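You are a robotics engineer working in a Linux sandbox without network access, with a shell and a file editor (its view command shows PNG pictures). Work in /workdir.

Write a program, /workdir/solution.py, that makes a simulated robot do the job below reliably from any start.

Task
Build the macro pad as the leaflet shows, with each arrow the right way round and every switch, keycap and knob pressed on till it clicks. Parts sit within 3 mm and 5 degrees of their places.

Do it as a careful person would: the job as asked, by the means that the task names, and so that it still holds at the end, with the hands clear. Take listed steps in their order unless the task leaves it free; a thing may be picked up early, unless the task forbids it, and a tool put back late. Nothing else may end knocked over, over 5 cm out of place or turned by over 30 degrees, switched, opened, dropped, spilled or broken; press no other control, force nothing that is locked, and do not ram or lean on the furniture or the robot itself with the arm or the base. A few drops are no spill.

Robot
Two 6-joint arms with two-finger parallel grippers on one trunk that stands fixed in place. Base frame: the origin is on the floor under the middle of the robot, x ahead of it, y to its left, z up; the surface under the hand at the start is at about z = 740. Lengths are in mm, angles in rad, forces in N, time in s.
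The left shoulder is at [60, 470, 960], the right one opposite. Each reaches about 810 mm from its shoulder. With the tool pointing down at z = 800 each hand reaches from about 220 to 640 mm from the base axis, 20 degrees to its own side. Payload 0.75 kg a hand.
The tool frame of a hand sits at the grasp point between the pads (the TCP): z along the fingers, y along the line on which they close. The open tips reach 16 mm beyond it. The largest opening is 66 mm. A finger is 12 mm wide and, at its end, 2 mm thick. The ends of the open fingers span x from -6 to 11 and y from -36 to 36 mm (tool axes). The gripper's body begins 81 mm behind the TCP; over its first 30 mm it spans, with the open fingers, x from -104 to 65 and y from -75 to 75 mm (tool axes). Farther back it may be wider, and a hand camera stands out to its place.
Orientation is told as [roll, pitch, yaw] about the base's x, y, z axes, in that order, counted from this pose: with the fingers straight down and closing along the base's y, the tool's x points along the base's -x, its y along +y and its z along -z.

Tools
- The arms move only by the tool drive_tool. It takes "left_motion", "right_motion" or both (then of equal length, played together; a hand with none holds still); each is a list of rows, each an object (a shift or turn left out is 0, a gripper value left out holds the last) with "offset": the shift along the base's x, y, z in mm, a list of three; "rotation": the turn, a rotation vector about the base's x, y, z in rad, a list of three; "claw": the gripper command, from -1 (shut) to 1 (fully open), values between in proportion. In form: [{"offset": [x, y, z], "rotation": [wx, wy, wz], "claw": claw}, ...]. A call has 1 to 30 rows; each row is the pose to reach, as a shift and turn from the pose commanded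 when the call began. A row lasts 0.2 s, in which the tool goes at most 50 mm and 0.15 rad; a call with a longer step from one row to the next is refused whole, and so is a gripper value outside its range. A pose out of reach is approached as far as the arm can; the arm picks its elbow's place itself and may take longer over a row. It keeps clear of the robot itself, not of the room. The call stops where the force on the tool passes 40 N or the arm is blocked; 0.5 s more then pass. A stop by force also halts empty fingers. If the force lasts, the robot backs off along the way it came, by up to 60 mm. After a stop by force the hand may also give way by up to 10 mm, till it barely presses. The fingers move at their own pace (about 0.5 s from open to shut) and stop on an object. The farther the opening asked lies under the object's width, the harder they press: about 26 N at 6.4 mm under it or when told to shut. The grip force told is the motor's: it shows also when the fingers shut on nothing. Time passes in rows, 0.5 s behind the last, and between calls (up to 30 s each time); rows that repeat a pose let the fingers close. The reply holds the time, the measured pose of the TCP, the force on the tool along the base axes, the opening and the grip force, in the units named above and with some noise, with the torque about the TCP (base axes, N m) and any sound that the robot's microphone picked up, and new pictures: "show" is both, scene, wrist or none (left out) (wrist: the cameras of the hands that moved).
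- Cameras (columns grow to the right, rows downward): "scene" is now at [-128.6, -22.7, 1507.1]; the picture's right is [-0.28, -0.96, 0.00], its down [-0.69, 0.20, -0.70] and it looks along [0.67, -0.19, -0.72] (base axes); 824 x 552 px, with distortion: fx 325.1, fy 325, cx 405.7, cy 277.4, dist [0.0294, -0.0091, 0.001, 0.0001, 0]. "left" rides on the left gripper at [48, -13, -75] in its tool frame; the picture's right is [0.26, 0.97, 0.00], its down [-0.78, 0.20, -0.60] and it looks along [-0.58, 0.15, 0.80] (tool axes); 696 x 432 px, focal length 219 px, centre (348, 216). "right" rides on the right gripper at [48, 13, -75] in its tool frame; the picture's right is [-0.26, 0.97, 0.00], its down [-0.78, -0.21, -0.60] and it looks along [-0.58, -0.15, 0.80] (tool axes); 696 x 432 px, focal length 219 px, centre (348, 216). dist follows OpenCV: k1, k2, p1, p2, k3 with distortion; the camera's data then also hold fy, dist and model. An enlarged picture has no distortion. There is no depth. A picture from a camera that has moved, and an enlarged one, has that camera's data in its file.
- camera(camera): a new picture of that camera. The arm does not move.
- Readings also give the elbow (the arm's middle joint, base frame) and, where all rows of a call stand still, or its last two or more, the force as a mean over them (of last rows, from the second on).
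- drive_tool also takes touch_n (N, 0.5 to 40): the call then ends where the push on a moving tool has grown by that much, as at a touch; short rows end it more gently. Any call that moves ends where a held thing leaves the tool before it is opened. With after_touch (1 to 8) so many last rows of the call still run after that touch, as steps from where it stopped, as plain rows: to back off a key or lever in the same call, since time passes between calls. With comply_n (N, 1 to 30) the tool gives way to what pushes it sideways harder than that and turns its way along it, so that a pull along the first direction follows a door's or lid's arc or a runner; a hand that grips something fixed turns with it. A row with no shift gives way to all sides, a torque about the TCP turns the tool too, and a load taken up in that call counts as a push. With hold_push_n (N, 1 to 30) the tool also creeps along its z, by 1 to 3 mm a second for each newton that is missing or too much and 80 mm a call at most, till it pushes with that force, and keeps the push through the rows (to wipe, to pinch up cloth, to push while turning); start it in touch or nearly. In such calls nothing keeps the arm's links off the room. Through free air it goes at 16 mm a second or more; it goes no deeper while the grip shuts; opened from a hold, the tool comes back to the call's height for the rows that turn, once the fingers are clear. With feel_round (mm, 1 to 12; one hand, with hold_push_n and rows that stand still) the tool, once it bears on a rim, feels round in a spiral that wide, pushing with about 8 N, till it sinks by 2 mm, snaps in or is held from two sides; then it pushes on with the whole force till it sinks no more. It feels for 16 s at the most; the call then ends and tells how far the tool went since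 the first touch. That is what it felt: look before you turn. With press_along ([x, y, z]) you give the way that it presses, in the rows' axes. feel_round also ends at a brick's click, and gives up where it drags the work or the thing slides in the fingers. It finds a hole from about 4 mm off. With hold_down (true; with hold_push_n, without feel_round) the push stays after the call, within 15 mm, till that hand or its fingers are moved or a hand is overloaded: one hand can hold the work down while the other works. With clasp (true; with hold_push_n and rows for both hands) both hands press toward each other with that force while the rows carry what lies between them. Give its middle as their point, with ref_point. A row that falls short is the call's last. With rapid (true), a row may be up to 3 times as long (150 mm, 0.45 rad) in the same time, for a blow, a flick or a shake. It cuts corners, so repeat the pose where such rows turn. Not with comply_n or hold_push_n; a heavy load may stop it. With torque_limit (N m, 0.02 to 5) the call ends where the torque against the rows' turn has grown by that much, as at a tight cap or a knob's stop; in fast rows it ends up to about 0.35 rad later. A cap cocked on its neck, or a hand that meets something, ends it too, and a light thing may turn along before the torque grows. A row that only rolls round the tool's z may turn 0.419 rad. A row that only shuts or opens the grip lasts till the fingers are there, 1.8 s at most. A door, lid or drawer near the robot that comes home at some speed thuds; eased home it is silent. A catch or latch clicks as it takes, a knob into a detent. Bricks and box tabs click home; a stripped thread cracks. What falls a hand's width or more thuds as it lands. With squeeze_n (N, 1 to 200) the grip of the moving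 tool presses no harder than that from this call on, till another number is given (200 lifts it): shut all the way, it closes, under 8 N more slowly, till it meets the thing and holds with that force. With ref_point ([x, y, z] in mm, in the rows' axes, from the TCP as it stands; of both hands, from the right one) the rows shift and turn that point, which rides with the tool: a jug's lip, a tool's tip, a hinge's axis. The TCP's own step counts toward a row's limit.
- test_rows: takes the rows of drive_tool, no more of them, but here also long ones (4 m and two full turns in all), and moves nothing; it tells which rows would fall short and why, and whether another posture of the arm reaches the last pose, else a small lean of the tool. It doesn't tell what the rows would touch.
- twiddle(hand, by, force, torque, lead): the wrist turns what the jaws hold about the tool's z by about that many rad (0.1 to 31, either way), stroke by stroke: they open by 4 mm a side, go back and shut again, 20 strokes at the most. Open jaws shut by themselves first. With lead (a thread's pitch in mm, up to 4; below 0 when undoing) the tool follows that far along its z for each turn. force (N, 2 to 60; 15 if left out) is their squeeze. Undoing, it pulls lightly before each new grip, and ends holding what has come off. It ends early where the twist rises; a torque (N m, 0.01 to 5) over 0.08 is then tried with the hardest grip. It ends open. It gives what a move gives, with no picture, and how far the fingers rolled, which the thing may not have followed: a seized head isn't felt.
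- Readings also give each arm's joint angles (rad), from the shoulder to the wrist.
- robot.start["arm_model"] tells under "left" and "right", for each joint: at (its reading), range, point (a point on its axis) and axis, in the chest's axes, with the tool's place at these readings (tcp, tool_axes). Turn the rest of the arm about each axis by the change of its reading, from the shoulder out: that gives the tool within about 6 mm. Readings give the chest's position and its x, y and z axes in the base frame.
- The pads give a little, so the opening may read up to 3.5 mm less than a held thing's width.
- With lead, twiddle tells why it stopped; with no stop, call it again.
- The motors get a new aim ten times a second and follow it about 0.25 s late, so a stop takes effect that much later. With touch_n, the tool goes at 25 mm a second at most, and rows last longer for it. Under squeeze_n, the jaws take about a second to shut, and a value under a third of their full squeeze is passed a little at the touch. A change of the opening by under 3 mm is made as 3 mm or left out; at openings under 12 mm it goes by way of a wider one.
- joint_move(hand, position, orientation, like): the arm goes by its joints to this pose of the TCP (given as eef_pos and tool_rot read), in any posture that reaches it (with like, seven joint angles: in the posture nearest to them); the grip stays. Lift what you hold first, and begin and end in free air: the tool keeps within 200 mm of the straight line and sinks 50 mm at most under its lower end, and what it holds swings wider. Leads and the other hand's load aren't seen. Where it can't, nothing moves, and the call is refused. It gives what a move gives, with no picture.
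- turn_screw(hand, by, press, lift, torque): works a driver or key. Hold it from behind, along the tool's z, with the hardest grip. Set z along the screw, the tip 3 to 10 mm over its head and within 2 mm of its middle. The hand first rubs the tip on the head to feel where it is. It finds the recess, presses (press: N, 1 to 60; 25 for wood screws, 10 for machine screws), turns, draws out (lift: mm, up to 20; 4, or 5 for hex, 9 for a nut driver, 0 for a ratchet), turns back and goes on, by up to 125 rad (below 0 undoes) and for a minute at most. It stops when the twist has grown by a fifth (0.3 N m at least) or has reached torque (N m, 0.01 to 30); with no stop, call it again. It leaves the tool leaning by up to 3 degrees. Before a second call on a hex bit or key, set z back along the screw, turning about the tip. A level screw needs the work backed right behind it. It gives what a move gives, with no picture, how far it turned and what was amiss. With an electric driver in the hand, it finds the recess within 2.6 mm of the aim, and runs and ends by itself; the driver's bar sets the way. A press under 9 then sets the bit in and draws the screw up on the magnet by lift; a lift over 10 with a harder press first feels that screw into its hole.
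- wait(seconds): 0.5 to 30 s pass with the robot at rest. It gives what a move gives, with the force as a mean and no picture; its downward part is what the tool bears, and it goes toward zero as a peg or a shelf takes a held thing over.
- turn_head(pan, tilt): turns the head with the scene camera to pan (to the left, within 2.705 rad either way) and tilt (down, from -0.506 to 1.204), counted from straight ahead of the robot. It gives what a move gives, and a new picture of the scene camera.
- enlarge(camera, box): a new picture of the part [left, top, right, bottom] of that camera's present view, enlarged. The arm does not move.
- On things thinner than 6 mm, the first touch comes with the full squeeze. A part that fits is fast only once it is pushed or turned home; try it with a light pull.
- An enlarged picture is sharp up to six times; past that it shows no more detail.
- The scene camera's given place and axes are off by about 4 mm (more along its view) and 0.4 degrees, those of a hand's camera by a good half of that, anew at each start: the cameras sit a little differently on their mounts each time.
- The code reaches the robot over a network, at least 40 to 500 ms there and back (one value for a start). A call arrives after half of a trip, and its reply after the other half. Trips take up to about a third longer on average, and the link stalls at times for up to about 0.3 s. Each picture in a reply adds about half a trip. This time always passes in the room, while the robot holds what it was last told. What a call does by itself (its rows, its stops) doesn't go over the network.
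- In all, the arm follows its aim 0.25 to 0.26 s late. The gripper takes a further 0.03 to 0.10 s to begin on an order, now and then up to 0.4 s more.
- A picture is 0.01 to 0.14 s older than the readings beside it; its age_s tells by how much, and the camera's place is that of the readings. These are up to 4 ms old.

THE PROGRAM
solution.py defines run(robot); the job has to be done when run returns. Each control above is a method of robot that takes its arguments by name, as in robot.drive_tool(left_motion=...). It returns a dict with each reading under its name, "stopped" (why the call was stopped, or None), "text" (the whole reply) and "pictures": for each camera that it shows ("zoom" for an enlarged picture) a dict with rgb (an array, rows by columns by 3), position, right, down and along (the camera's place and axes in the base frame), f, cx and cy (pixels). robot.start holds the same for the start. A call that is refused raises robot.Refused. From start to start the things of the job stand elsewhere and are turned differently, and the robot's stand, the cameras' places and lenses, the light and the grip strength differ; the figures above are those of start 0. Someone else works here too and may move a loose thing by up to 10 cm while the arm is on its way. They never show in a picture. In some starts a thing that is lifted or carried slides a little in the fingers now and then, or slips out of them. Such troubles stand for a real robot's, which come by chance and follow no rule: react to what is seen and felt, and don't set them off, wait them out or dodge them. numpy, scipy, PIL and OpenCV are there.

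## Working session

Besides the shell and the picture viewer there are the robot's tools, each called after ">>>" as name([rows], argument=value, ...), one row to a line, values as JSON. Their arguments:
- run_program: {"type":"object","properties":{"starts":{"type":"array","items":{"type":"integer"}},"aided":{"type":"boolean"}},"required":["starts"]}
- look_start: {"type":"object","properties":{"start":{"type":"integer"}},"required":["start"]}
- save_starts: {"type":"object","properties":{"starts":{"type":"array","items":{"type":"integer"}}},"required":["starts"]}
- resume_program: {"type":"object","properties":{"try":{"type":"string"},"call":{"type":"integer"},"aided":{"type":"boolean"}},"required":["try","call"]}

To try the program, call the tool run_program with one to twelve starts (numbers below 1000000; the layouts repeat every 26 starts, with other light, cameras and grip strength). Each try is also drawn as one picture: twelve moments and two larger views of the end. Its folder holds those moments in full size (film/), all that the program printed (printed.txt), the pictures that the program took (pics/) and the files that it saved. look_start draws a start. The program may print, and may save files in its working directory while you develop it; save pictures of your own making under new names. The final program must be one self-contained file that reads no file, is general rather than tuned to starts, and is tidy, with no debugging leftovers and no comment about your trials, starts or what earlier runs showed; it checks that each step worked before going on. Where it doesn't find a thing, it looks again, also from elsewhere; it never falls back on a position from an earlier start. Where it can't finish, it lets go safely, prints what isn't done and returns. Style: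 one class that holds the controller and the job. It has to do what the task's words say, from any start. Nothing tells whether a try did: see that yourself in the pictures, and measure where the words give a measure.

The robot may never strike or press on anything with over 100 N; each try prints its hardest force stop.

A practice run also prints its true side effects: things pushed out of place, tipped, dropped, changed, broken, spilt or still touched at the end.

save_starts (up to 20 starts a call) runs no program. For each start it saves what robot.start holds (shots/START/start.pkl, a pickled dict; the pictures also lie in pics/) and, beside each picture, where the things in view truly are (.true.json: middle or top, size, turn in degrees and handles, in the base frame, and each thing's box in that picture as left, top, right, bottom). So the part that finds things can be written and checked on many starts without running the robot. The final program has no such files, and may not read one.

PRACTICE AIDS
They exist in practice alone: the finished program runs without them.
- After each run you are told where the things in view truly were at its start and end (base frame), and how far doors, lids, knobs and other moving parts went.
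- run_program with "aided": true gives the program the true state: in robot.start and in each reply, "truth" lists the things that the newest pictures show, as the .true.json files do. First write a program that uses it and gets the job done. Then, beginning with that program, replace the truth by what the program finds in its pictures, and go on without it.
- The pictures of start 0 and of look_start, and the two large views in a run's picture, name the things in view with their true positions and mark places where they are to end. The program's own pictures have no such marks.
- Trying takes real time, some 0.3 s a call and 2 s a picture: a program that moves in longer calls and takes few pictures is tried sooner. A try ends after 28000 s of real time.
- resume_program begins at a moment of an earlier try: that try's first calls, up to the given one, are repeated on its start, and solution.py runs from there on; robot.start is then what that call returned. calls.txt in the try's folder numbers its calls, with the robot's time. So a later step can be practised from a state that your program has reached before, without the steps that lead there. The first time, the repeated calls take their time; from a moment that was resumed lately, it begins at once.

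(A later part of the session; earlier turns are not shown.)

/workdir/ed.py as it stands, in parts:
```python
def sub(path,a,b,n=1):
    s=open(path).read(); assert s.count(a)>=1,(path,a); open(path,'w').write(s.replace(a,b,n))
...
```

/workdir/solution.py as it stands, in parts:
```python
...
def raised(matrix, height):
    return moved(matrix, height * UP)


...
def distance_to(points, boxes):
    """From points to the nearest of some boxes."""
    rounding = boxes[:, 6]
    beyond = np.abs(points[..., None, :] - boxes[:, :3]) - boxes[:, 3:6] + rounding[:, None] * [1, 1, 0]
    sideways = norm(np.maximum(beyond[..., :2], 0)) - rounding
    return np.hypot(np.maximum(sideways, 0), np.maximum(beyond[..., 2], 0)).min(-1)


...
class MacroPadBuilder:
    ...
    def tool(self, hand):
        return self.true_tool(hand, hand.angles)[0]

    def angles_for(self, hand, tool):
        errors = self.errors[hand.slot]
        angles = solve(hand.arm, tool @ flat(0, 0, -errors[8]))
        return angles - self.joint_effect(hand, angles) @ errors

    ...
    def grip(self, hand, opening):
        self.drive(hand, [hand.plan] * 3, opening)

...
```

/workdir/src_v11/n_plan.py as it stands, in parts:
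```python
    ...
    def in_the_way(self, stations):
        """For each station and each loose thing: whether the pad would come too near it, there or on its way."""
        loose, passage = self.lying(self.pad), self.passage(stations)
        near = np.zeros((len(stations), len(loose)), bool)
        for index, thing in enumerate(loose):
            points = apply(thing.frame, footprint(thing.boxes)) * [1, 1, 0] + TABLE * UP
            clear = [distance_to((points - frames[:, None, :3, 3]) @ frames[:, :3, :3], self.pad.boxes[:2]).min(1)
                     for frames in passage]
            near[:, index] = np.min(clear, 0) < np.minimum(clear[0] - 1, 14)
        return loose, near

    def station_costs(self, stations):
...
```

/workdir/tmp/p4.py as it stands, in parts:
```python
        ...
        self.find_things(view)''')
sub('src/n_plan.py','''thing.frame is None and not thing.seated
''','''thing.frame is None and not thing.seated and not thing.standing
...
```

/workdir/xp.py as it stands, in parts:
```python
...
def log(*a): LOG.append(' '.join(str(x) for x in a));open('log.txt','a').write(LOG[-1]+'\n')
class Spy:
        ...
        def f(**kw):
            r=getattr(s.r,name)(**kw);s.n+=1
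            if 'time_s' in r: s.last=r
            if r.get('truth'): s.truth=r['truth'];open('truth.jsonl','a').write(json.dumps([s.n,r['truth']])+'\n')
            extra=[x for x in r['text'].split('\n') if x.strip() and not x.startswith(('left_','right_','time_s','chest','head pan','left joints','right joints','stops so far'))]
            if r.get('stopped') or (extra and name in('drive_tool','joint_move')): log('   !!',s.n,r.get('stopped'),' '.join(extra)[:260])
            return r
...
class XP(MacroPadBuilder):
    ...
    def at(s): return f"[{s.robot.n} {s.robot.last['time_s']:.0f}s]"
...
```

```bash
cd /workdir && cat xp.py | cut -c1-220 | head -90; cut -c1-190 runs/045_start1040/log.txt | sed -n 1,110p
```

```text
import pickle, base64, time, json
np.set_printoptions(precision=2,suppress=True,linewidth=170)
def deg(g): return np.r_[g[:3],np.degrees(g[3:])].round(1)
import sys,types;_m=types.ModuleType("padmod");_m.Record=Record;Record.__module__="padmod";sys.modules["padmod"]=_m
LOG=[]
def log(*a): LOG.append(' '.join(str(x) for x in a));open('log.txt','a').write(LOG[-1]+'\n')
class Spy:
    def __init__(s,robot,n=0): s.r=robot;s.start=robot.start;s.Refused=robot.Refused;s.n=n;s.last=robot.start;s.t0=time.time();s.truth=None
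    def __getattr__(s,name):
        def f(**kw):
            r=getattr(s.r,name)(**kw);s.n+=1
            if 'time_s' in r: s.last=r
            if r.get('truth'): s.truth=r['truth'];open('truth.jsonl','a').write(json.dumps([s.n,r['truth']])+'\n')
            extra=[x for x in r['text'].split('\n') if x.strip() and not x.startswith(('left_','right_','time_s','chest','head pan','left joints','right joints','stops so far'))]
            if r.get('stopped') or (extra and name in('drive_tool','joint_move')): log('   !!',s.n,r.get('stopped'),' '.join(extra)[:260])
            return r
        return f
class XP(MacroPadBuilder):
    STOP=None
    def at(s): return f"[{s.robot.n} {s.robot.last['time_s']:.0f}s]"
    def checkpoint(s):
        r=s.robot;s.robot=None;s.calls=r.n;pickle.dump(s.__dict__,open(f'ck_{r.n:04d}.ck','wb'));s.robot=r
    def match_in(s,view,shape,frame,doubt):
        f=super().match_in(view,shape,frame,doubt)
        log('     fit',s.robot.n,len(shape.corners),round(f.score,2),f.count,deg(gap(frame,f.frame)),'sd',deg(np.sqrt(np.diag(doubt))))
        img=np.ascontiguousarray(view.rgb).copy();p=edge_points(view,shape,f.frame,6)
        for u in project(view,apply(f.frame,p.local)): cv2.circle(img,(int(u[0]*16),int(u[1]*16)),14,(0,255,255),-1,cv2.LINE_AA,4)
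        s.k=s.k+1 if getattr(s,'kn',0)==s.robot.n else 0;s.kn=s.robot.n
        cv2.imwrite(f'fit_{s.robot.n:04d}_{s.k}.jpg',img[...,::-1],[1,75])
        open('fits.jsonl','a').write(json.dumps([s.robot.n,len(shape.corners),f.score,(inverse(view.frame)@f.frame).round(5).tolist(),view.frame.round(5).tolist()])+'\n')
        return f
    def scene_view(s):
        v=super().scene_view();cv2.imwrite(f'scene_{s.robot.n:04d}.jpg',v.rgb[...,::-1],[1,94,cv2.IMWRITE_JPEG_SAMPLING_FACTOR,cv2.IMWRITE_JPEG_SAMPLING_FACTOR_444]);pickle.dump((v.frame,v.f,v.middle),open(f'scene_{s.rob
    def adopt(s,view,things,sightings):
        log('   adopt',things[0].name,len(things),[(round(f.score,2),*f.frame[:2,3].round().tolist()) for f in sightings[:len(things)+1]]);super().adopt(view,things,sightings)
    def survey(s,*a):
        super().survey(*a);log(s.at(),'survey missing',[t.name for t in s.missing()])
    def find_fingers(s,h):
        r=super().find_fingers(h);log('   fingers',r,h.mount[:3,3]-h.told_mount[:3,3]);return r
    def prepare(s):
        super().prepare()
        for h in s.hands: log('   errors',np.degrees(s.errors[h.slot][:8]).round(1),s.errors[h.slot][8].round(1))
    def drive(s,h,stops,opening=None,**kw):
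        try: super().drive(h,stops,opening,**kw)
        finally:
            ref=getattr(s,'ref',None)
            if getattr(s,'lay',None) is not None and s.pad.frame is not None: ref=s.pad.frame@s.lay.seat
            if ref is not None and h.load is not None: log('      rel',s.robot.n,deg(gap(np.eye(4),inverse(ref)@s.tool(h)@h.hold)),'F',h.force,'o',h.opening)
            else: log('      drv',s.robot.n,deg(gap(s.true_tool(h,h.plan)[0],s.tool(h))),'F',h.force,'o',h.opening)
    def take(s,t,w):
        T=t.frame@w.grasp
        log(s.at(),'take',t.name,w.hand.name,'ROUGH' if w.rough else '','tool tilt',round(np.pi-tilt_of(T),2),'lean',round(T[2,1],2),'cost',round(w.cost,1),'at',t.frame[:3,3].round(),round(np.degrees(yaw_of(t.frame))),'t
        return super().take(t,w)
    def true_of(s,t,p):
        c=[x for x in s.robot.truth or [] if {'switch':'key switch','cap':t.name+' keycap','knob':t.name+' knob'}.get(t.kind,t.kind) in x['name']]
        c=min(c,key=lambda x:norm(np.array(x['centre'][:2])-p[:2]),default=None)
        return c and (c['centre'],c.get('tilt'),c.get('yaw'))
    def spot(s,t,place,ways):
        V,F=super().spot(t,place,ways)
        log('     spot',s.robot.n,t.name,place.round(),[(round(f.score,2),f.count,round(np.degrees(tilt_of(f.frame))),'R' if f.resting else '',middle_of(t,f.frame).round().tolist()) for f in F[:3]])
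        for v in V:
            pickle.dump(dict(jpg=cv2.imencode('.png',v.rgb)[1],frame=v.frame,f=v.f,middle=v.middle,screens=v.screens,known=v.known,name=t.name,kind=t.kind,place=place,true=s.true_of(t,place),found=[f.frame for f in F]),o
        return V,F
    def inspect(s,t,place):
        r=super().inspect(t,place)
        log(s.at(),'inspect',t.name,place.round(),r,r and (middle_of(t,t.frame).round().tolist(),round(np.degrees(tilt_of(t.frame)))),'true',s.true_of(t,middle_of(t,t.frame) if r else place))
        return r
    def free_spot(s,h):
        f=super().free_spot(h);log(s.at(),'free spot',f[:3,3].round(),'tilt',round(np.degrees(tilt_of(f))));return f
    def see_load(s,h):
        first=h.first_hold;r=super().see_load(h);log('    load',deg(gap(first,h.hold)),'SLID' if h.first_hold is not first else '','' if r else 'BAD');return r
    def feel_in(s,h,seat,*a):
        T=seat@inverse(h.hold);log(s.at(),'feel',h.load.name,'span',round(norm(wrist_of(h.arm,T))),'q',s.angles_for(h,T),'tilt',round(np.pi-tilt_of(T),2),a);s.ref=seat
        s.tries=getattr(s,'tries',[])+[h.load.kind[0]]
        return super().feel_in(h,seat,*a)
    def let_go(s,h):
        s.ref=None;return super().let_go(h)
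    def hover(s,h,*a):
        s.ref=None;return super().hover(h,*a)
    def press(s,h,forces):
        super().press(h,forces);log(s.at(),'pressed',h.load and h.load.name,s.snapped);s.tries=getattr(s,'tries',[])+[('+' if s.snapped else '-') if h.load else ('!' if s.snapped else '?')]
    def check_laid(s,h,t):
        if t.lean or t is s.pad: return super().check_laid(h,t)
        f=t.frame;r=super().check_laid(h,t);g=deg(gap(np.eye(4),inverse(s.pad.frame@t.seat)@f))
        if norm(g[:3])<20: log(s.at(),'laid',t.name,g,r);s.tries=getattr(s,'tries',[])+[t.kind[0].upper()+('+' if r else '-')]
        return r
    def lay_in(s,h):
        s.lay=h.load
      drv 3 [ 0.6 -2.   0.5 -0.1 -0.4 -0. ] F [ 2.1 -0.3  1. ] o 66.0
      drv 4 [ 1.6 -1.4  2.3  0.  -0.4  0. ] F [ 1.6 -0.2  0.8] o 66.0
   adopt plate 1 [(0.85, 344.0, -140.0), (0.34, 700.0, 82.0)]
   adopt board 1 [(0.73, 400.0, -311.0)]
   adopt case 1 [(0.53, 529.0, -56.0)]
   adopt switch 6 [(0.66, 427.0, 74.0), (0.64, 380.0, 65.0), (0.63, 408.0, -42.0), (0.62, 465.0, 81.0), (0.62, 512.0, 92.0), (0.61, 341.0, 92.0)]
   adopt red 1 [(0.79, 606.0, -205.0), (0.31, 400.0, -417.0)]
   adopt orange 1 [(0.72, 563.0, -152.0), (np.float32(0.17), 565.0, 124.0)]
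   adopt yellow 1 [(0.77, 504.0, -211.0), (0.25, 343.0, -392.0)]
   adopt green 1 [(0.78, 429.0, -183.0), (np.float32(0.25), 338.0, -306.0)]
   adopt blue 1 [(0.77, 456.0, -291.0), (0.33, 449.0, -417.0)]
   adopt purple 1 [(0.77, 386.0, -257.0)]
   adopt gold 1 [(0.7, 566.0, 124.0), (np.float32(0.26), 518.0, -15.0)]
   adopt silver 1 [(0.59, 549.0, -286.0), (0.46, 595.0, 448.0)]
[11 9s] survey missing []
      drv 12 [-0.4  0.2 -0.7 -0.1 -0.1  0.2] F [0.  0.8 1.6] o 66.0
   fingers True [-0.54  0.57 -2.67]
     fit 14 36 0.85 474 [-3.8  2.8  0.5  1.7 -1.3 -2.1] sd [14.8 15.4 11.9  3.5  3.4  4.2]
      drv 15 [-1.4  1.1  0.1 -0.1 -0.1 -0.1] F [0.  0.2 1.4] o 66.0
     fit 16 86 0.7 602 [-2.6 -3.6  5.6  1.2 -1.2 -0.2] sd [3.  2.2 6.  1.  0.9 0.4]
      drv 18 [-1.1 -0.4 -2.2 -0.1  0.3 -0. ] F [-1.2 -1.7  0.1] o 66.0
     fit 19 112 0.75 525 [-2.6  3.5  2.8 -0.3 -0.8  0.4] sd [3.4 1.7 5.1 2.4 2.4 0.3]
      drv 20 [-1.3  0.4  3.3  0.  -0.5  0.2] F [-0.2  0.1 -0.6] o 66.0
      drv 21 [-0.6 -0.3 -2.  -0.  -0.  -0.1] F [-0.3 -1.7  1.3] o 66.0
   fingers True [ 1.34  1.64 -0.87]
     fit 23 36 0.85 410 [ 1.6 -0.6  5.5 -1.3  1.5  0.6] sd [17.3 16.5 19.3  2.9  2.4  4.2]
      drv 24 [ 0.2 -1.7 -0.3 -0.1  0.1  0. ] F [ 1.2 -0.8  0.5] o 66.0
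     fit 25 86 0.74 332 [ 0.3 -0.   0.2 -0.6 -0.3 -0. ] sd [1.4 2.1 2.1 0.6 0.7 0.3]
      drv 27 [-1.6 -0.1  0.3 -0.1  0.2 -0.2] F [ 0.6 -0.6  1.9] o 66.0
     fit 28 112 0.55 134 [-0.7 -0.5  0.7  0.1  0.3 -0.1] sd [2.1 2.1 2.1 0.6 0.6 0.3]
     fit 28 112 0.56 135 [-2.5 -1.5 -0.5  1.3  0.  -0.2] sd [2.9 2.9 2.9 1.6 1.5 0.6]
     fit 28 112 0.59 133 [-0.3 -1.1  1.4  0.8  0.3 -0. ] sd [2.9 2.9 2.9 1.6 1.5 0.6]
      drv 30 [-0.1  0.3  1.3  0.2 -0.4  0. ] F [ 2.3 -0.8  1.1] o 66.0
   adopt switch 6 [(0.66, 504.0, 86.0), (0.66, 419.0, 68.0), (0.65, 457.0, 75.0), (0.64, 372.0, 59.0), (0.63, 400.0, -47.0), (0.6, 334.0, 87.0), (np.float32(0.14), 388.0, -408.0)]
   adopt red 1 [(0.77, 596.0, -211.0), (0.31, 390.0, -422.0)]
   adopt orange 1 [(0.7, 553.0, -157.0), (np.float32(0.18), 560.0, 118.0)]
   adopt yellow 1 [(0.76, 494.0, -216.0), (0.26, 333.0, -397.0)]
   adopt green 1 [(0.76, 420.0, -187.0), (np.float32(0.25), 329.0, -310.0)]
   adopt blue 1 [(0.76, 445.0, -296.0), (0.34, 438.0, -421.0)]
   adopt purple 1 [(0.76, 376.0, -261.0)]
   adopt gold 1 [(0.69, 557.0, 118.0), (np.float32(0.26), 513.0, -21.0)]
   adopt silver 1 [(0.58, 538.0, -291.0), (0.47, 587.0, 440.0)]
[37 57s] survey missing []
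   errors [ 0.7  0.5 -0.5 -1.4  0.7  0.6 -0.2 -0. ] -0.2
   errors [-0.1  0.9 -0.4 -0.1  1.9 -1.9  0.3  0.4] 0.5
[37 57s] take board right  tool tilt 0.15 lean -0.0 cost 1.4 at [ 386. -315.  736.] 157 tilt 0 stop None
      drv 38 [-1.  -1.3 -1.7 -0.3  0.6 -0.1] F [-1.  -1.5  0.6] o 24.0
     fit 39 112 0.75 376 [-0.8 -0.1  0.3  0.  -0.1 -0.1] sd [2.4 2.3 1.1 0.4 0.4 1.2]
      drv 40 [0.3 0.8 0.4 0.2 0.  0.1] F [-0.3  1.1  1.1] o 24.0
      drv 41 [-0.2  0.1 -1.3  0.2 -0.   0. ] F [1.3 0.9 1.7] o 24.0
      drv 42 [-0.8 -0.2 -0.1  0.1 -0.2  0. ] F [0.  0.6 1.8] o 24.0
      drv 43 [-1.1 -0.5 -0.5 -0.  -0.1  0. ] F [-0.9  0.3  2.7] o 4.6
      rel 44 [ 0.3 63.2 42.9  0.2  0.2  0.1] F [1.1 1.  1.1] o 4.6
     fit 45 112 0.68 263 [-0.9  0.3 -0.1  0.1  0.1  0.4] sd [1.2 0.6 1.1 0.9 1.7 0.9]
     fit 45 112 0.68 263 [-0.9  0.3 -0.1  0.1  0.1  0.4] sd [ 5.2  2.5  6.5  2.6 11.4  5.7]
    load [ 0.8  0.4 -0.  -0.2  0.1 -0.4]  
     fit 46 86 0.75 569 [ 0.1 -0.1  0.6 -0.1  0.1  0.1] sd [2.3 2.4 1.  0.3 0.3 1.2]
      rel 47 [ 0.9 -1.1 24.  -0.1  0.   0.1] F [0.6 0.5 0.6] o 4.6
     fit 48 112 0.63 260 [-0.6  0.3 -0.3 -0.1 -0.2  0.3] sd [1.2 0.6 1.1 0.9 1.7 0.9]
     fit 48 112 0.64 257 [-0.6  0.4 -0.4 -0.1 -0.2  0.3] sd [ 5.2  2.5  6.5  2.6 11.4  5.7]
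    load [ 0.6  0.4  0.2  0.1 -0.1 -0.3]  
      rel 49 [ 0.1 -0.1  9.7 -0.  -0.  -0.1] F [ 1.2 -0.2 -0.1] o 4.6
      rel 50 [-0.5 -0.2 -0.3  0.   0.2 -0.2] F [1.  1.7 1.6] o 4.6
      rel 51 [-0.5  0.  -0.1  0.   0.2 -0.2] F [ 0.7  0.5 -1.9] o 4.6
      drv 52 [ 0.6  0.1  0.7  0.  -0.2  0.1] F [ 3.8  4.3 -1.4] o 13.4
      drv 53 [-0.2 -0.8 -0.3 -0.5  0.2 -0.3] F [ 0.8 -0.2 -1.5] o 13.4
     fit 54 112 0.72 233 [-0.7 -0.7  0.4  0.   0.4 -0. ] sd [2.8 2.9 2.2 2.3 1.7 1.6]
     fit 55 86 0.7 556 [-0.4  0.7  0.8  0.2 -0.2 -0.1] sd [2.3 2.3 0.9 0.3 0.3 1.2]
[55 92s] laid board [ 0.2  0.8 -0.4 -0.2 -0.3 -0.2] True
      drv 56 [-1.  -1.4  2.6 -0.1 -0.2  0.1] F [2.8 0.3 0.9] o 13.4
   adopt plate 1 [(0.85, 333.0, -145.0), (0.34, 683.0, 74.0)]
   adopt case 1 [(0.57, 515.0, -61.0)]
   adopt switch 6 [(0.67, 504.0, 86.0), (0.66, 419.0, 69.0), (0.65, 457.0, 76.0), (0.64, 372.0, 60.0), (0.63, 400.0, -46.0), (0.6, 334.0, 87.0), (np.float32(0.14), 388.0, -409.0)]
   adopt red 1 [(0.77, 596.0, -210.0), (0.3, 390.0, -422.0)]
   adopt orange 1 [(0.7, 553.0, -157.0), (np.float32(0.16), 557.0, 118.0)]
   adopt yellow 1 [(0.76, 494.0, -216.0), (0.25, 333.0, -396.0)]
   adopt green 1 [(0.77, 420.0, -187.0), (0.24, 294.0, -398.0)]
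   adopt blue 1 [(0.77, 445.0, -296.0), (0.33, 438.0, -421.0)]
   adopt purple 1 [(0.76, 376.0, -261.0)]
   adopt gold 1 [(0.7, 557.0, 118.0), (np.float32(0.21), 488.0, -35.0)]
   adopt silver 1 [(0.59, 538.0, -291.0), (0.45, 587.0, 380.0)]
[63 98s] survey missing []
[63 98s] take plate right  tool tilt 0.3 lean 0.0 cost 2.7 at [ 333. -145.  753.] -78 tilt 0 stop None
      drv 65 [ 1.7  1.1 -1.2 -0.1  0.   0.2] F [-0.4  0.6  1.9] o 65.8
     fit 66 36 0.85 560 [ 0.2 -0.7 -1.7  0.1  0.1  0.1] sd [3.2 2.5 4.6 2.3 2.3 1.2]
      drv 67 [-1.   0.1 -1.2  0.2 -0.  -0.1] F [0.4 0.5 0.9] o 65.8
      drv 68 [-1.4 -0.4  1.   0.2  0.   0.1] F [ 1.4 -0.3  1.2] o 65.8
      drv 69 [-1.  -0.4  0.6  0.3 -0.2  0. ] F [0.1 0.9 2.9] o 55.2
   !! 70 stopped in row 11 (right hand): the held thing left the tool; the commanded pose is now the measured one stopped in row 11 (right hand): the held thing left the tool; the commanded 
      rel 70 [ 56.1 -53.7  36.9  -0.2  -3.5  24.1] F [0.5 0.  0. ] o 0.0
[70 120s] MISHAP stopped in row 11 (right hand): the held thing left the tool; the commanded pose is now the measured one
[70 120s] RECOVER
      drv 71 [ 3.   2.3 11.7  0.8 -1.  -0.1] F [ 0.7  0.2 -2.7] o 0.0
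      drv 73 [-0.1 -0.9  2.3  0.1 -0.1  0.1] F [2.3 0.1 0.5] o 0.0
   adopt plate 1 [(0.86, 414.0, -73.0), (0.34, 684.0, 74.0)]
   adopt case 1 [(0.58, 516.0, -61.0)]
   adopt switch 6 [(0.67, 504.0, 86.0), (0.66, 457.0, 76.0), (0.65, 419.0, 69.0), (0.64, 372.0, 60.0), (0.6, 334.0, 87.0), (np.float32(0.13), 389.0, -410.0)]
   adopt red 1 [(0.78, 596.0, -210.0), (0.32, 390.0, -421.0)]
   adopt orange 1 [(0.7, 553.0, -157.0), (np.float32(0.16), 557.0, 118.0)]
   adopt yellow 1 [(0.75, 494.0, -216.0), (0.25, 333.0, -396.0)]
   adopt green 1 [(0.77, 420.0, -187.0), (0.25, 294.0, -398.0)]
   adopt blue 1 [(0.77, 445.0, -296.0), (0.33, 438.0, -421.0)]
   adopt purple 1 [(0.76, 376.0, -261.0)]
   adopt gold 1 [(0.69, 557.0, 118.0), (np.float32(0.19), 507.0, -19.0)]
   adopt silver 1 [(0.59, 538.0, -291.0), (np.float32(0.48), 402.0, -48.0)]
[80 127s] survey missing ['switch']
[80 127s] station 53.2 stay [97.6] pad [516. -61.] -145 cpu 4
[80 127s] take case right  tool tilt 0.45 lean 0.0 cost 53.2 at [516. -61. 740.] -145 tilt 0 stop (array([ 444., -103.]), -170)
      drv 81 [ 0.5 -1.   0.5  0.2  0.  -0.1] F [0.7 0.6 0.3] o 25.0
     fit 82 198 0.61 724 [ 1.5 -0.9 -1.7  0.2 -0.1 -0. ] sd [2.5 2.4 0.9 0.3 0.3 1.2]
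```

```bash
cd /workdir && grep -v adopt runs/045_start1040/log.txt | cut -c1-170 | sed -n 83,200p
```

```text
[94 165s] MISHAP the plate is not where it was
[94 165s] RECOVER
      drv 95 [ 1.9  1.6  1.3 -0.3  0.2 -0.1] F [ 1.2  0.5 -1.4] o 66.0
      drv 97 [-1.1  0.1  1.5 -0.1 -0.1 -0.1] F [2.7 0.4 0.5] o 66.0
[104 173s] survey missing ['switch']
[104 173s] take plate right  tool tilt 0.5 lean -0.48 cost 19.7 at [368. -72. 759.] -120 tilt 29 stop None
      drv 105 [ 0.1  0.3 -1.2  0.2  0.1  0.3] F [0.  0.1 1.7] o 66.0
     fit 106 36 0.83 508 [ 1.8  0.7 -3.3  1.1  0.1  0.4] sd [3.3 2.4 4.5 2.4 2.6 1.2]
      drv 107 [-0.3  0.7  0.4  0.1 -0.1  0.2] F [-1.2 -1.6  0.7] o 66.0
      drv 108 [ 8.  -1.2  8.4  0.5 -0.8 -0.7] F [-1.3 -2.5  9.5] o 65.3
      drv 109 [ 1.7  1.2  6.9 -0.5 -0.2  1.2] F [-3.7 -7.7 16.9] o 64.8
[109 190s] MISHAP the hand does not get to its place
[109 190s] RECOVER
      drv 110 [-4.3  0.8 -4.5 -0.7  0.5  0.4] F [-0.1 -0.2 -2.7] o 66.0
      drv 112 [-0.7  2.9 -0.3 -0.1  0.3  0.6] F [2.1 0.8 0.3] o 66.0
[119 198s] survey missing ['switch']
[119 198s] take plate right  tool tilt 0.49 lean 0.47 cost 18.0 at [368. -72. 759.] -122 tilt 28 stop None
      drv 122 [-3.6  0.1 -4.2 -0.3  0.3  0.2] F [0.4 1.2 1.6] o 66.0
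     fit 123 36 0.86 551 [ 2.8  0.7 -3.2  1.2 -0.   0.4] sd [3.3 2.4 4.5 2.4 2.6 1.2]
      drv 124 [-2.   0.9 -1.4 -0.2  0.3  0.2] F [-1.6 -3.4  0.5] o 66.0
      drv 125 [-1.1  1.  -0.7 -0.1  0.   0.2] F [-2.5 -2.8  1.4] o 66.0
      drv 126 [ 5.2  1.1  4.2  0.4 -0.6  0.1] F [-1.5 -3.3  7.8] o 65.5
      drv 127 [ 2.4  0.9  3.6  0.6 -0.6 -0.2] F [-1.3 -4.3  8.2] o 65.3
      drv 128 [ 0.3 -0.9  2.  -0.1  0.1  0.1] F [-2.1 -5.3 10.4] o 65.3
      drv 129 [0.5 0.8 1.3 0.  0.  0.1] F [-3.6 -4.9 10.9] o 65.3
      drv 130 [ 0.4  1.6 -1.2  0.1 -0.   0.2] F [-1.2 -2.4  8.2] o 55.2
   !! 131 stopped in row 11 (right hand): the held thing left the tool; the commanded pose is now the measured one stopped in row 11 (right hand): the held thing left the
      rel 131 [-22.1  28.   37.3   6.1   2.1   9.3] F [1.4 0.3 0.6] o 0.0
[131 231s] MISHAP stopped in row 11 (right hand): the held thing left the tool; the commanded pose is now the measured one
[131 231s] RECOVER
      drv 132 [ 7.2  4.6  8.6  0.5 -1.  -0.1] F [ 0.  -0.6 -1.1] o 0.0
      drv 136 [-0.9 -1.8  0.4 -0.2 -0.1  0.1] F [3.  0.4 1.2] o 0.0
[143 244s] survey missing []
[143 244s] take plate right  tool tilt 0.01 lean -0.01 cost 36.9 at [ 452. -117.  759.] -149 tilt 1 stop None
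      drv 144 [-0.6 -0.  -1.1  0.1 -0.1 -0.2] F [ 0.5 -0.8  1.3] o 66.0
     fit 145 36 0.87 527 [-1.1 -0.4  0.6  0.2  0.4 -0.1] sd [3.7 2.4 4.8 2.3 2.4 1.2]
[145 255s] laid plate [-3.1 13.3  5.6  0.2 -0.1 22.6] False
      drv 146 [-0.5 -0.4 -1.4 -0.2 -0.  -0. ] F [0.2 1.2 0.9] o 66.0
      drv 147 [-1.  -1.4 -2.2 -0.3  0.2  0.3] F [-1.2 -0.6  0.7] o 66.0
      drv 148 [-0.2  0.4  1.3  0.2 -0.  -0.2] F [0.1 0.1 1.1] o 66.0
      drv 149 [-2.5 -1.9 -3.  -0.4  0.2  0.1] F [-2.9 -1.8  0.6] o 66.0
      drv 150 [ 0.1  0.5 -0.1  0.2 -0.3 -0. ] F [ 0.1 -0.7  2. ] o 66.0
      drv 151 [ 0.  -0.1 -0.5  0.3 -0.1  0.2] F [-2.6 -2.1  3.5] o 55.2
      rel 152 [ 50.4 -49.   41.1  -0.1  -0.1  -0. ] F [-1.  -0.1  0.6] o 55.2
     fit 153 36 0.71 570 [-0.2 -0.  -0.   0.3 -0.4 -0. ] sd [1.  0.4 0.5 0.9 1.7 0.9]
     fit 153 36 0.71 570 [-0.2 -0.  -0.   0.3 -0.4 -0. ] sd [ 3.   0.7  3.   2.8 11.3  5.7]
    load [ 0.2  0.   0.  -0.2 -0.5  0. ]  
     fit 154 198 0.67 440 [ 0.3  0.2 -0.8  0.2 -0.1  0.2] sd [2.4 2.3 0.9 0.3 0.3 1.2]
      rel 155 [ 2.3 -1.3 21.  -6.4 -3.3  0.2] F [-1.9 -0.7  0.6] o 55.2
     fit 156 36 0.76 570 [-0.1 -0.  -0.   0.2 -0.4 -0.1] sd [1.  0.4 0.5 0.9 1.7 0.9]
     fit 156 36 0.76 570 [-0.1 -0.  -0.   0.2 -0.4 -0.1] sd [ 3.   0.8  3.   2.9 11.3  5.8]
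    load [ 0.1  0.   0.  -0.1 -0.5  0.1]  
      rel 157 [ 0.3 -2.4  8.8 -6.6 -2.7  0.2] F [0.9 0.8 1.5] o 55.2
      rel 158 [ 2.5 -0.8  6.4 -6.5 -3.  -0.1] F [1.  0.9 2.7] o 55.2
      rel 159 [ 2.1 -1.1  6.4 -6.4 -3.3  0. ] F [-1.8 -1.1  1. ] o 55.2
      rel 160 [-1.7 -3.8  6.  -0.6  0.1 -0.1] F [-4.  -3.3  6.1] o 55.2
      rel 161 [-0.7 -4.1  7.8 -0.4  0.1  0.1] F [ 1.  -0.8 -2.7] o 55.2
      drv 162 [-0.4  2.3  5.1  0.4 -0.1  0.1] F [ 1.4  0.7 -1.6] o 64.1
      drv 163 [-1.   1.5  3.2  0.3 -0.  -0. ] F [ 1.6  0.1 -1.8] o 64.1
     fit 164 36 0.86 547 [-1.1 -0.3 -0.3  1.1  0.6 -0.2] sd [2.6 2.6 2.1 2.3 1.7 1.6]
     fit 165 198 0.66 526 [ 0.2 -0.6  0.4 -0.1  0.4 -0.2] sd [2.3 2.3 0.8 0.3 0.3 1.2]
[165 287s] laid plate [-0.2 -4.2  5.5 -1.8  0.1 -0. ] False
      drv 166 [-2.9  2.1  5.4  0.2 -0.6  0.2] F [1.6 0.7 1.4] o 64.1
[173 294s] survey missing []
[173 294s] station 78.0 stay [37.3] pad [ 446. -105.] -172 cpu 4
[173 294s] take plate right  tool tilt 0.04 lean 0.04 cost 37.0 at [ 446. -101.  760.] -172 tilt 2 stop None
      drv 174 [ 1.  -0.5  1.3  0.2 -0.1 -0. ] F [0.9 0.8 0.4] o 64.1
     fit 175 36 0.87 520 [ 0.8 -0.5 -1.   0.   0.  -0.1] sd [3.6 2.3 4.7 2.4 2.3 1.2]
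     fit 176 198 0.62 556 [ 0.5 -0.5 -0.5 -0.   0.3 -0. ] sd [2.3 2.3 0.8 0.3 0.3 1.2]
[176 308s] laid plate [-0.2 -4.3  5.4 -2.   0.2 -0.1] False
      drv 177 [-0.8 -0.8  0.7  0.1 -0.1 -0. ] F [ 0.  -0.3  0.6] o 64.1
      drv 178 [-1.8 -1.9 -1.9 -0.2 -0.  -0.1] F [-2.5 -3.   0.7] o 64.1
      drv 179 [-1.8  1.  -0.7  0.1  0.2 -0.1] F [-0.3  0.1  1.6] o 64.1
      drv 180 [ 1.2  1.7  2.6  0.3 -0.4 -0.1] F [0.4 0.3 1.6] o 64.1
      drv 181 [ 2.  -0.6  0.7 -0.2  0.3 -0. ] F [0.5 0.1 0.8] o 64.1
      drv 182 [ 2.1 -0.6  0.2 -0.  -0.   0.2] F [-0.5 -0.3  7.2] o 55.2
      rel 183 [ 51.3 -48.9  40.7   0.2  -0.3   0.1] F [-0.4 -0.5  0.7] o 55.2
     fit 184 36 0.72 574 [-0.2  0.  -0.3  0.1 -0.2 -0.1] sd [1.  0.4 0.5 0.9 1.7 0.9]
     fit 184 36 0.72 574 [-0.2 -0.  -0.3  0.2 -0.2 -0.1] sd [ 3.1  0.7  3.   2.8 11.3  5.7]
    load [ 0.1  0.   0.3 -0.1 -0.2  0.1]  
     fit 185 198 0.63 473 [-0.5  1.   0.3 -0.  -0.2  0.1] sd [2.3 2.3 0.8 0.3 0.3 1.2]
      rel 186 [ 1.5 -1.9 22.8 -6.7 -3.1  0.3] F [0.1 0.1 0.4] o 55.2
     fit 187 36 0.75 574 [-0.1  0.  -0.3  0.2 -0.2 -0.1] sd [1.  0.4 0.5 0.9 1.7 0.9]
     fit 187 36 0.75 575 [-0.1  0.  -0.3  0.2 -0.2 -0.1] sd [ 3.1  0.8  3.   2.9 11.3  5.8]
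    load [ 0.1  0.   0.3 -0.2 -0.3  0.1]  
      rel 188 [ 1.8 -1.5  7.9 -6.8 -2.7  0.2] F [1.4 0.3 1.9] o 55.2
      rel 189 [-0.1  0.5 -0.6  0.1 -0.  -0.1] F [-2.1 -2.6  1.9] o 55.2
      rel 190 [-0.7  0.5 -0.   0.2  0.   0. ] F [-0.5 -1.3  0. ] o 55.2
      drv 191 [ 1.1  0.8  2.8 -0.2 -0.2 -0. ] F [-2.4 -2.4 -0.3] o 64.1
      drv 192 [ 1.6  0.6  4.6  0.3 -0.7 -0. ] F [ 2.7  3.2 -0.2] o 64.1
     fit 193 36 0.88 419 [ 0.6 -0.1 -0.3  0.1  0.1  0.1] sd [2.6 2.6 2.1 2.3 1.7 1.6]
     fit 194 198 0.67 588 [ 0.4 -0.9 -0.3 -0.1  0.1 -0. ] sd [2.3 2.3 0.7 0.3 0.3 1.2]
[194 337s] laid plate [-0.4 -0.3 -0.6 -0.   0.   0.1] True
      drv 195 [-0.2  0.9  0.7 -0.1 -0.2  0.2] F [2.5 1.  1. ] o 64.1
[202 343s] survey missing []
[202 343s] station 38.4 stay [37.3] pad [ 446. -104.] -171 cpu 3
[202 343s] take switch right  tool tilt 0.15 lean -0.0 cost 0.6 at [378. -48. 740.] 62 tilt 0 stop None
      drv 203 [-0.8 -0.9 -0.4  0.2 -0.2 -0.1] F [-0.3 -0.2  0.7] o 27.1
     fit 204 120 0.73 378 [-0.5  0.4 -0.2 -0.   0.3 -0.5] sd [2.3 2.3 0.7 0.3 0.3 3.9]
      drv 205 [-0.5  0.3 -0.8  0.1  0.1 -0.1] F [1.  0.  1.4] o 27.1
      drv 206 [ 0.3 -0.7 -1.9  0.2  0.  -0.2] F [ 0.3 -0.4  1.3] o 27.1
      drv 207 [-0.2  0.1  0.6 -0.  -0.   0.4] F [0.6 1.  0.8] o 27.1
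      drv 208 [-0.3  0.   0.1  0.  -0.1  0.4] F [-0.3  1.   5.8] o 12.0
      drv 209 [-2.3 -0.1 -1.1 -0.4  0.2  0.1] F [-1.2 -1.6  0.9] o 12.0
     fit 210 120 0.65 253 [ 0.7  0.1 -0.3  0.3 -0.1 -0.4] sd [1.  0.5 0.5 0.9 1.7 0.9]
     fit 210 120 0.65 255 [ 0.7  0.1 -0.5  0.3  0.  -0.5] sd [ 3.7  0.9  3.   3.  11.3  5.7]
    load [-0.6  0.   0.4 -0.3 -0.1  0.5]  
     fit 211 234 0.64 1166 [ 1.  -0.3 -1.   0.  -0.1 -0.1] sd [2.3 2.3 0.7 0.3 0.3 1.2]
[211 368s] feel switch span 534 q [ 0.79  0.85  1.19 -0.11  0.95  0.72] tilt 0.15 ()
      rel 212 [ 2.1  1.6  9.9  5.8 -5.8 -0.2] F [-0.3  0.2  1.7] o 12.0
      rel 213 [-0.7  0.3  1.7  5.5 -5.2 -0.3] F [-0.3 -0.2  6.1] o 12.0
      rel 214 [-1.8 -1.2  2.2  5.4 -5.4 -0.4] F [3.9 4.8 2.2] o 12.0
      rel 215 [-2.1 -2.3  1.4 -0.1  0.5 -0.4] F [-3.2 -2.4  4.3] o 12.0
      rel 216 [-2.4 -2.3  1.  -0.3  0.7 -0.6] F [ 0.3 -1.  10.4] o 12.0
   !! 217 None heard: snap
      rel 217 [-2.4 -2.  -0.2  0.1  0.6 -0.8] F [ 5.1  3.1 18.1] o 12.0
[217 382s] pressed switch True
      drv 218 [ 2.1  1.9  3.7  0.2 -0.3  0. ] F [-3.8 -4.  -2. ] o 12.0
```

```bash
cd /workdir && cat > tmp/p10.py <<'E'
import sys; sys.path.insert(0,'/workdir')
from ed import sub
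sub('src/n_plan.py','''            clear = [distance_to((points - frames[:, None, :3, 3]) @ frames[:, :3, :3], self.pad.boxes[:2]).min(1)
                     for frames in passage]
            near[:, index] = np.min(clear, 0) < np.minimum(clear[0] - 1, 14)
''','''            clear = [distance_to((points - frames[:, None, :3, 3]) @ frames[:, :3, :3], self.pad.boxes[:2])
                     for frames in passage]
            wanted = np.minimum(clear[0] - 1, np.clip(clear[0].min() - 1, 3, 14))
            near[:, index] = np.any(np.min(clear, 0) < wanted, 1)
''')
E
python3 tmp/p10.py; tail -22 xp.py | cut -c1-200
cat > e21.py <<'E'
class XQ(XP):
    "lets what is held go at random moments"
    def drive(s,h,stops,opening=None,**kw):
        if not hasattr(s,'luck'): s.luck=np.random.default_rng(int(abs(s.hands[0].reading[0,3])*1000));s.left=4;s.busy=False
        t=h.load
        p=0 if t is None or s.busy or s.left==0 or opening is not None else 0.5 if t is s.pad and kw and s.left>=3 else 0.02
        if s.luck.random()>=p: return super().drive(h,stops,opening,**kw)
        s.left-=1;s.busy=True
        try:
            super().drive(h,stops[:int(s.luck.integers(1,len(stops)+1))],**kw)
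            import traceback
            where='/'.join(f.name for f in traceback.extract_stack()[-5:-1] if f.name!='drive')
            log(s.at(),'DROP',t.name,where,s.tool(h)[:3,3].round());s.tries=getattr(s,'tries',[])+[f'({t.kind} drop in {where.split("/")[-1]})']
            h.load=None;super().drive(h,[h.angles]*2,min(h.opening+6,66))
            super().drive(h,[s.angles_for(h,raised(s.tool(h),20))]*2);h.load=t;s.grip(h,0)
        finally: s.busy=False
E
./mk.sh; cat e21.py >> solution.py; python3 -m py_compile solution.py
```

```text
    def recover(s,parts):
        log(s.at(),'RECOVER')
        try: return super().recover(parts)
        except Mishap as m: log(s.at(),'MISHAP',m);raise
    def best_station(s):
        t=time.process_time();w=super().best_station();log(s.at(),'station',round(w.cost,1),'stay',s.station_costs(s.pad.frame[None]).round(1),'pad',s.pad.frame[:2,3].round(),round(np.degrees(yaw_of(s
    def advance(s,parts):
        s.checkpoint()
        if s.STOP and s.STOP(): raise StopIteration
        try: return super().advance(parts)
        except Mishap as m: log(s.at(),'MISHAP',m);raise
        except (ValueError,cv2.error):
            import traceback;log(traceback.format_exc());raise
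def run(robot):
    s=globals().get('XQ',XP)(Spy(robot))
    for blob in globals().get('BLOBS',[]):
        if robot.start['time_s']>0: s.__dict__=pickle.loads(base64.b64decode(blob));s.robot=Spy(robot,s.calls);s.read(robot.start);s.prepare=lambda:None;s.checkpoint=lambda:None
    try: s.run()
    except StopIteration: pass
    except Exception:
        import traceback;print(traceback.format_exc()[-900:])
    print(''.join(getattr(s,'tries',[])),'real',round(time.time()-s.robot.t0))
```

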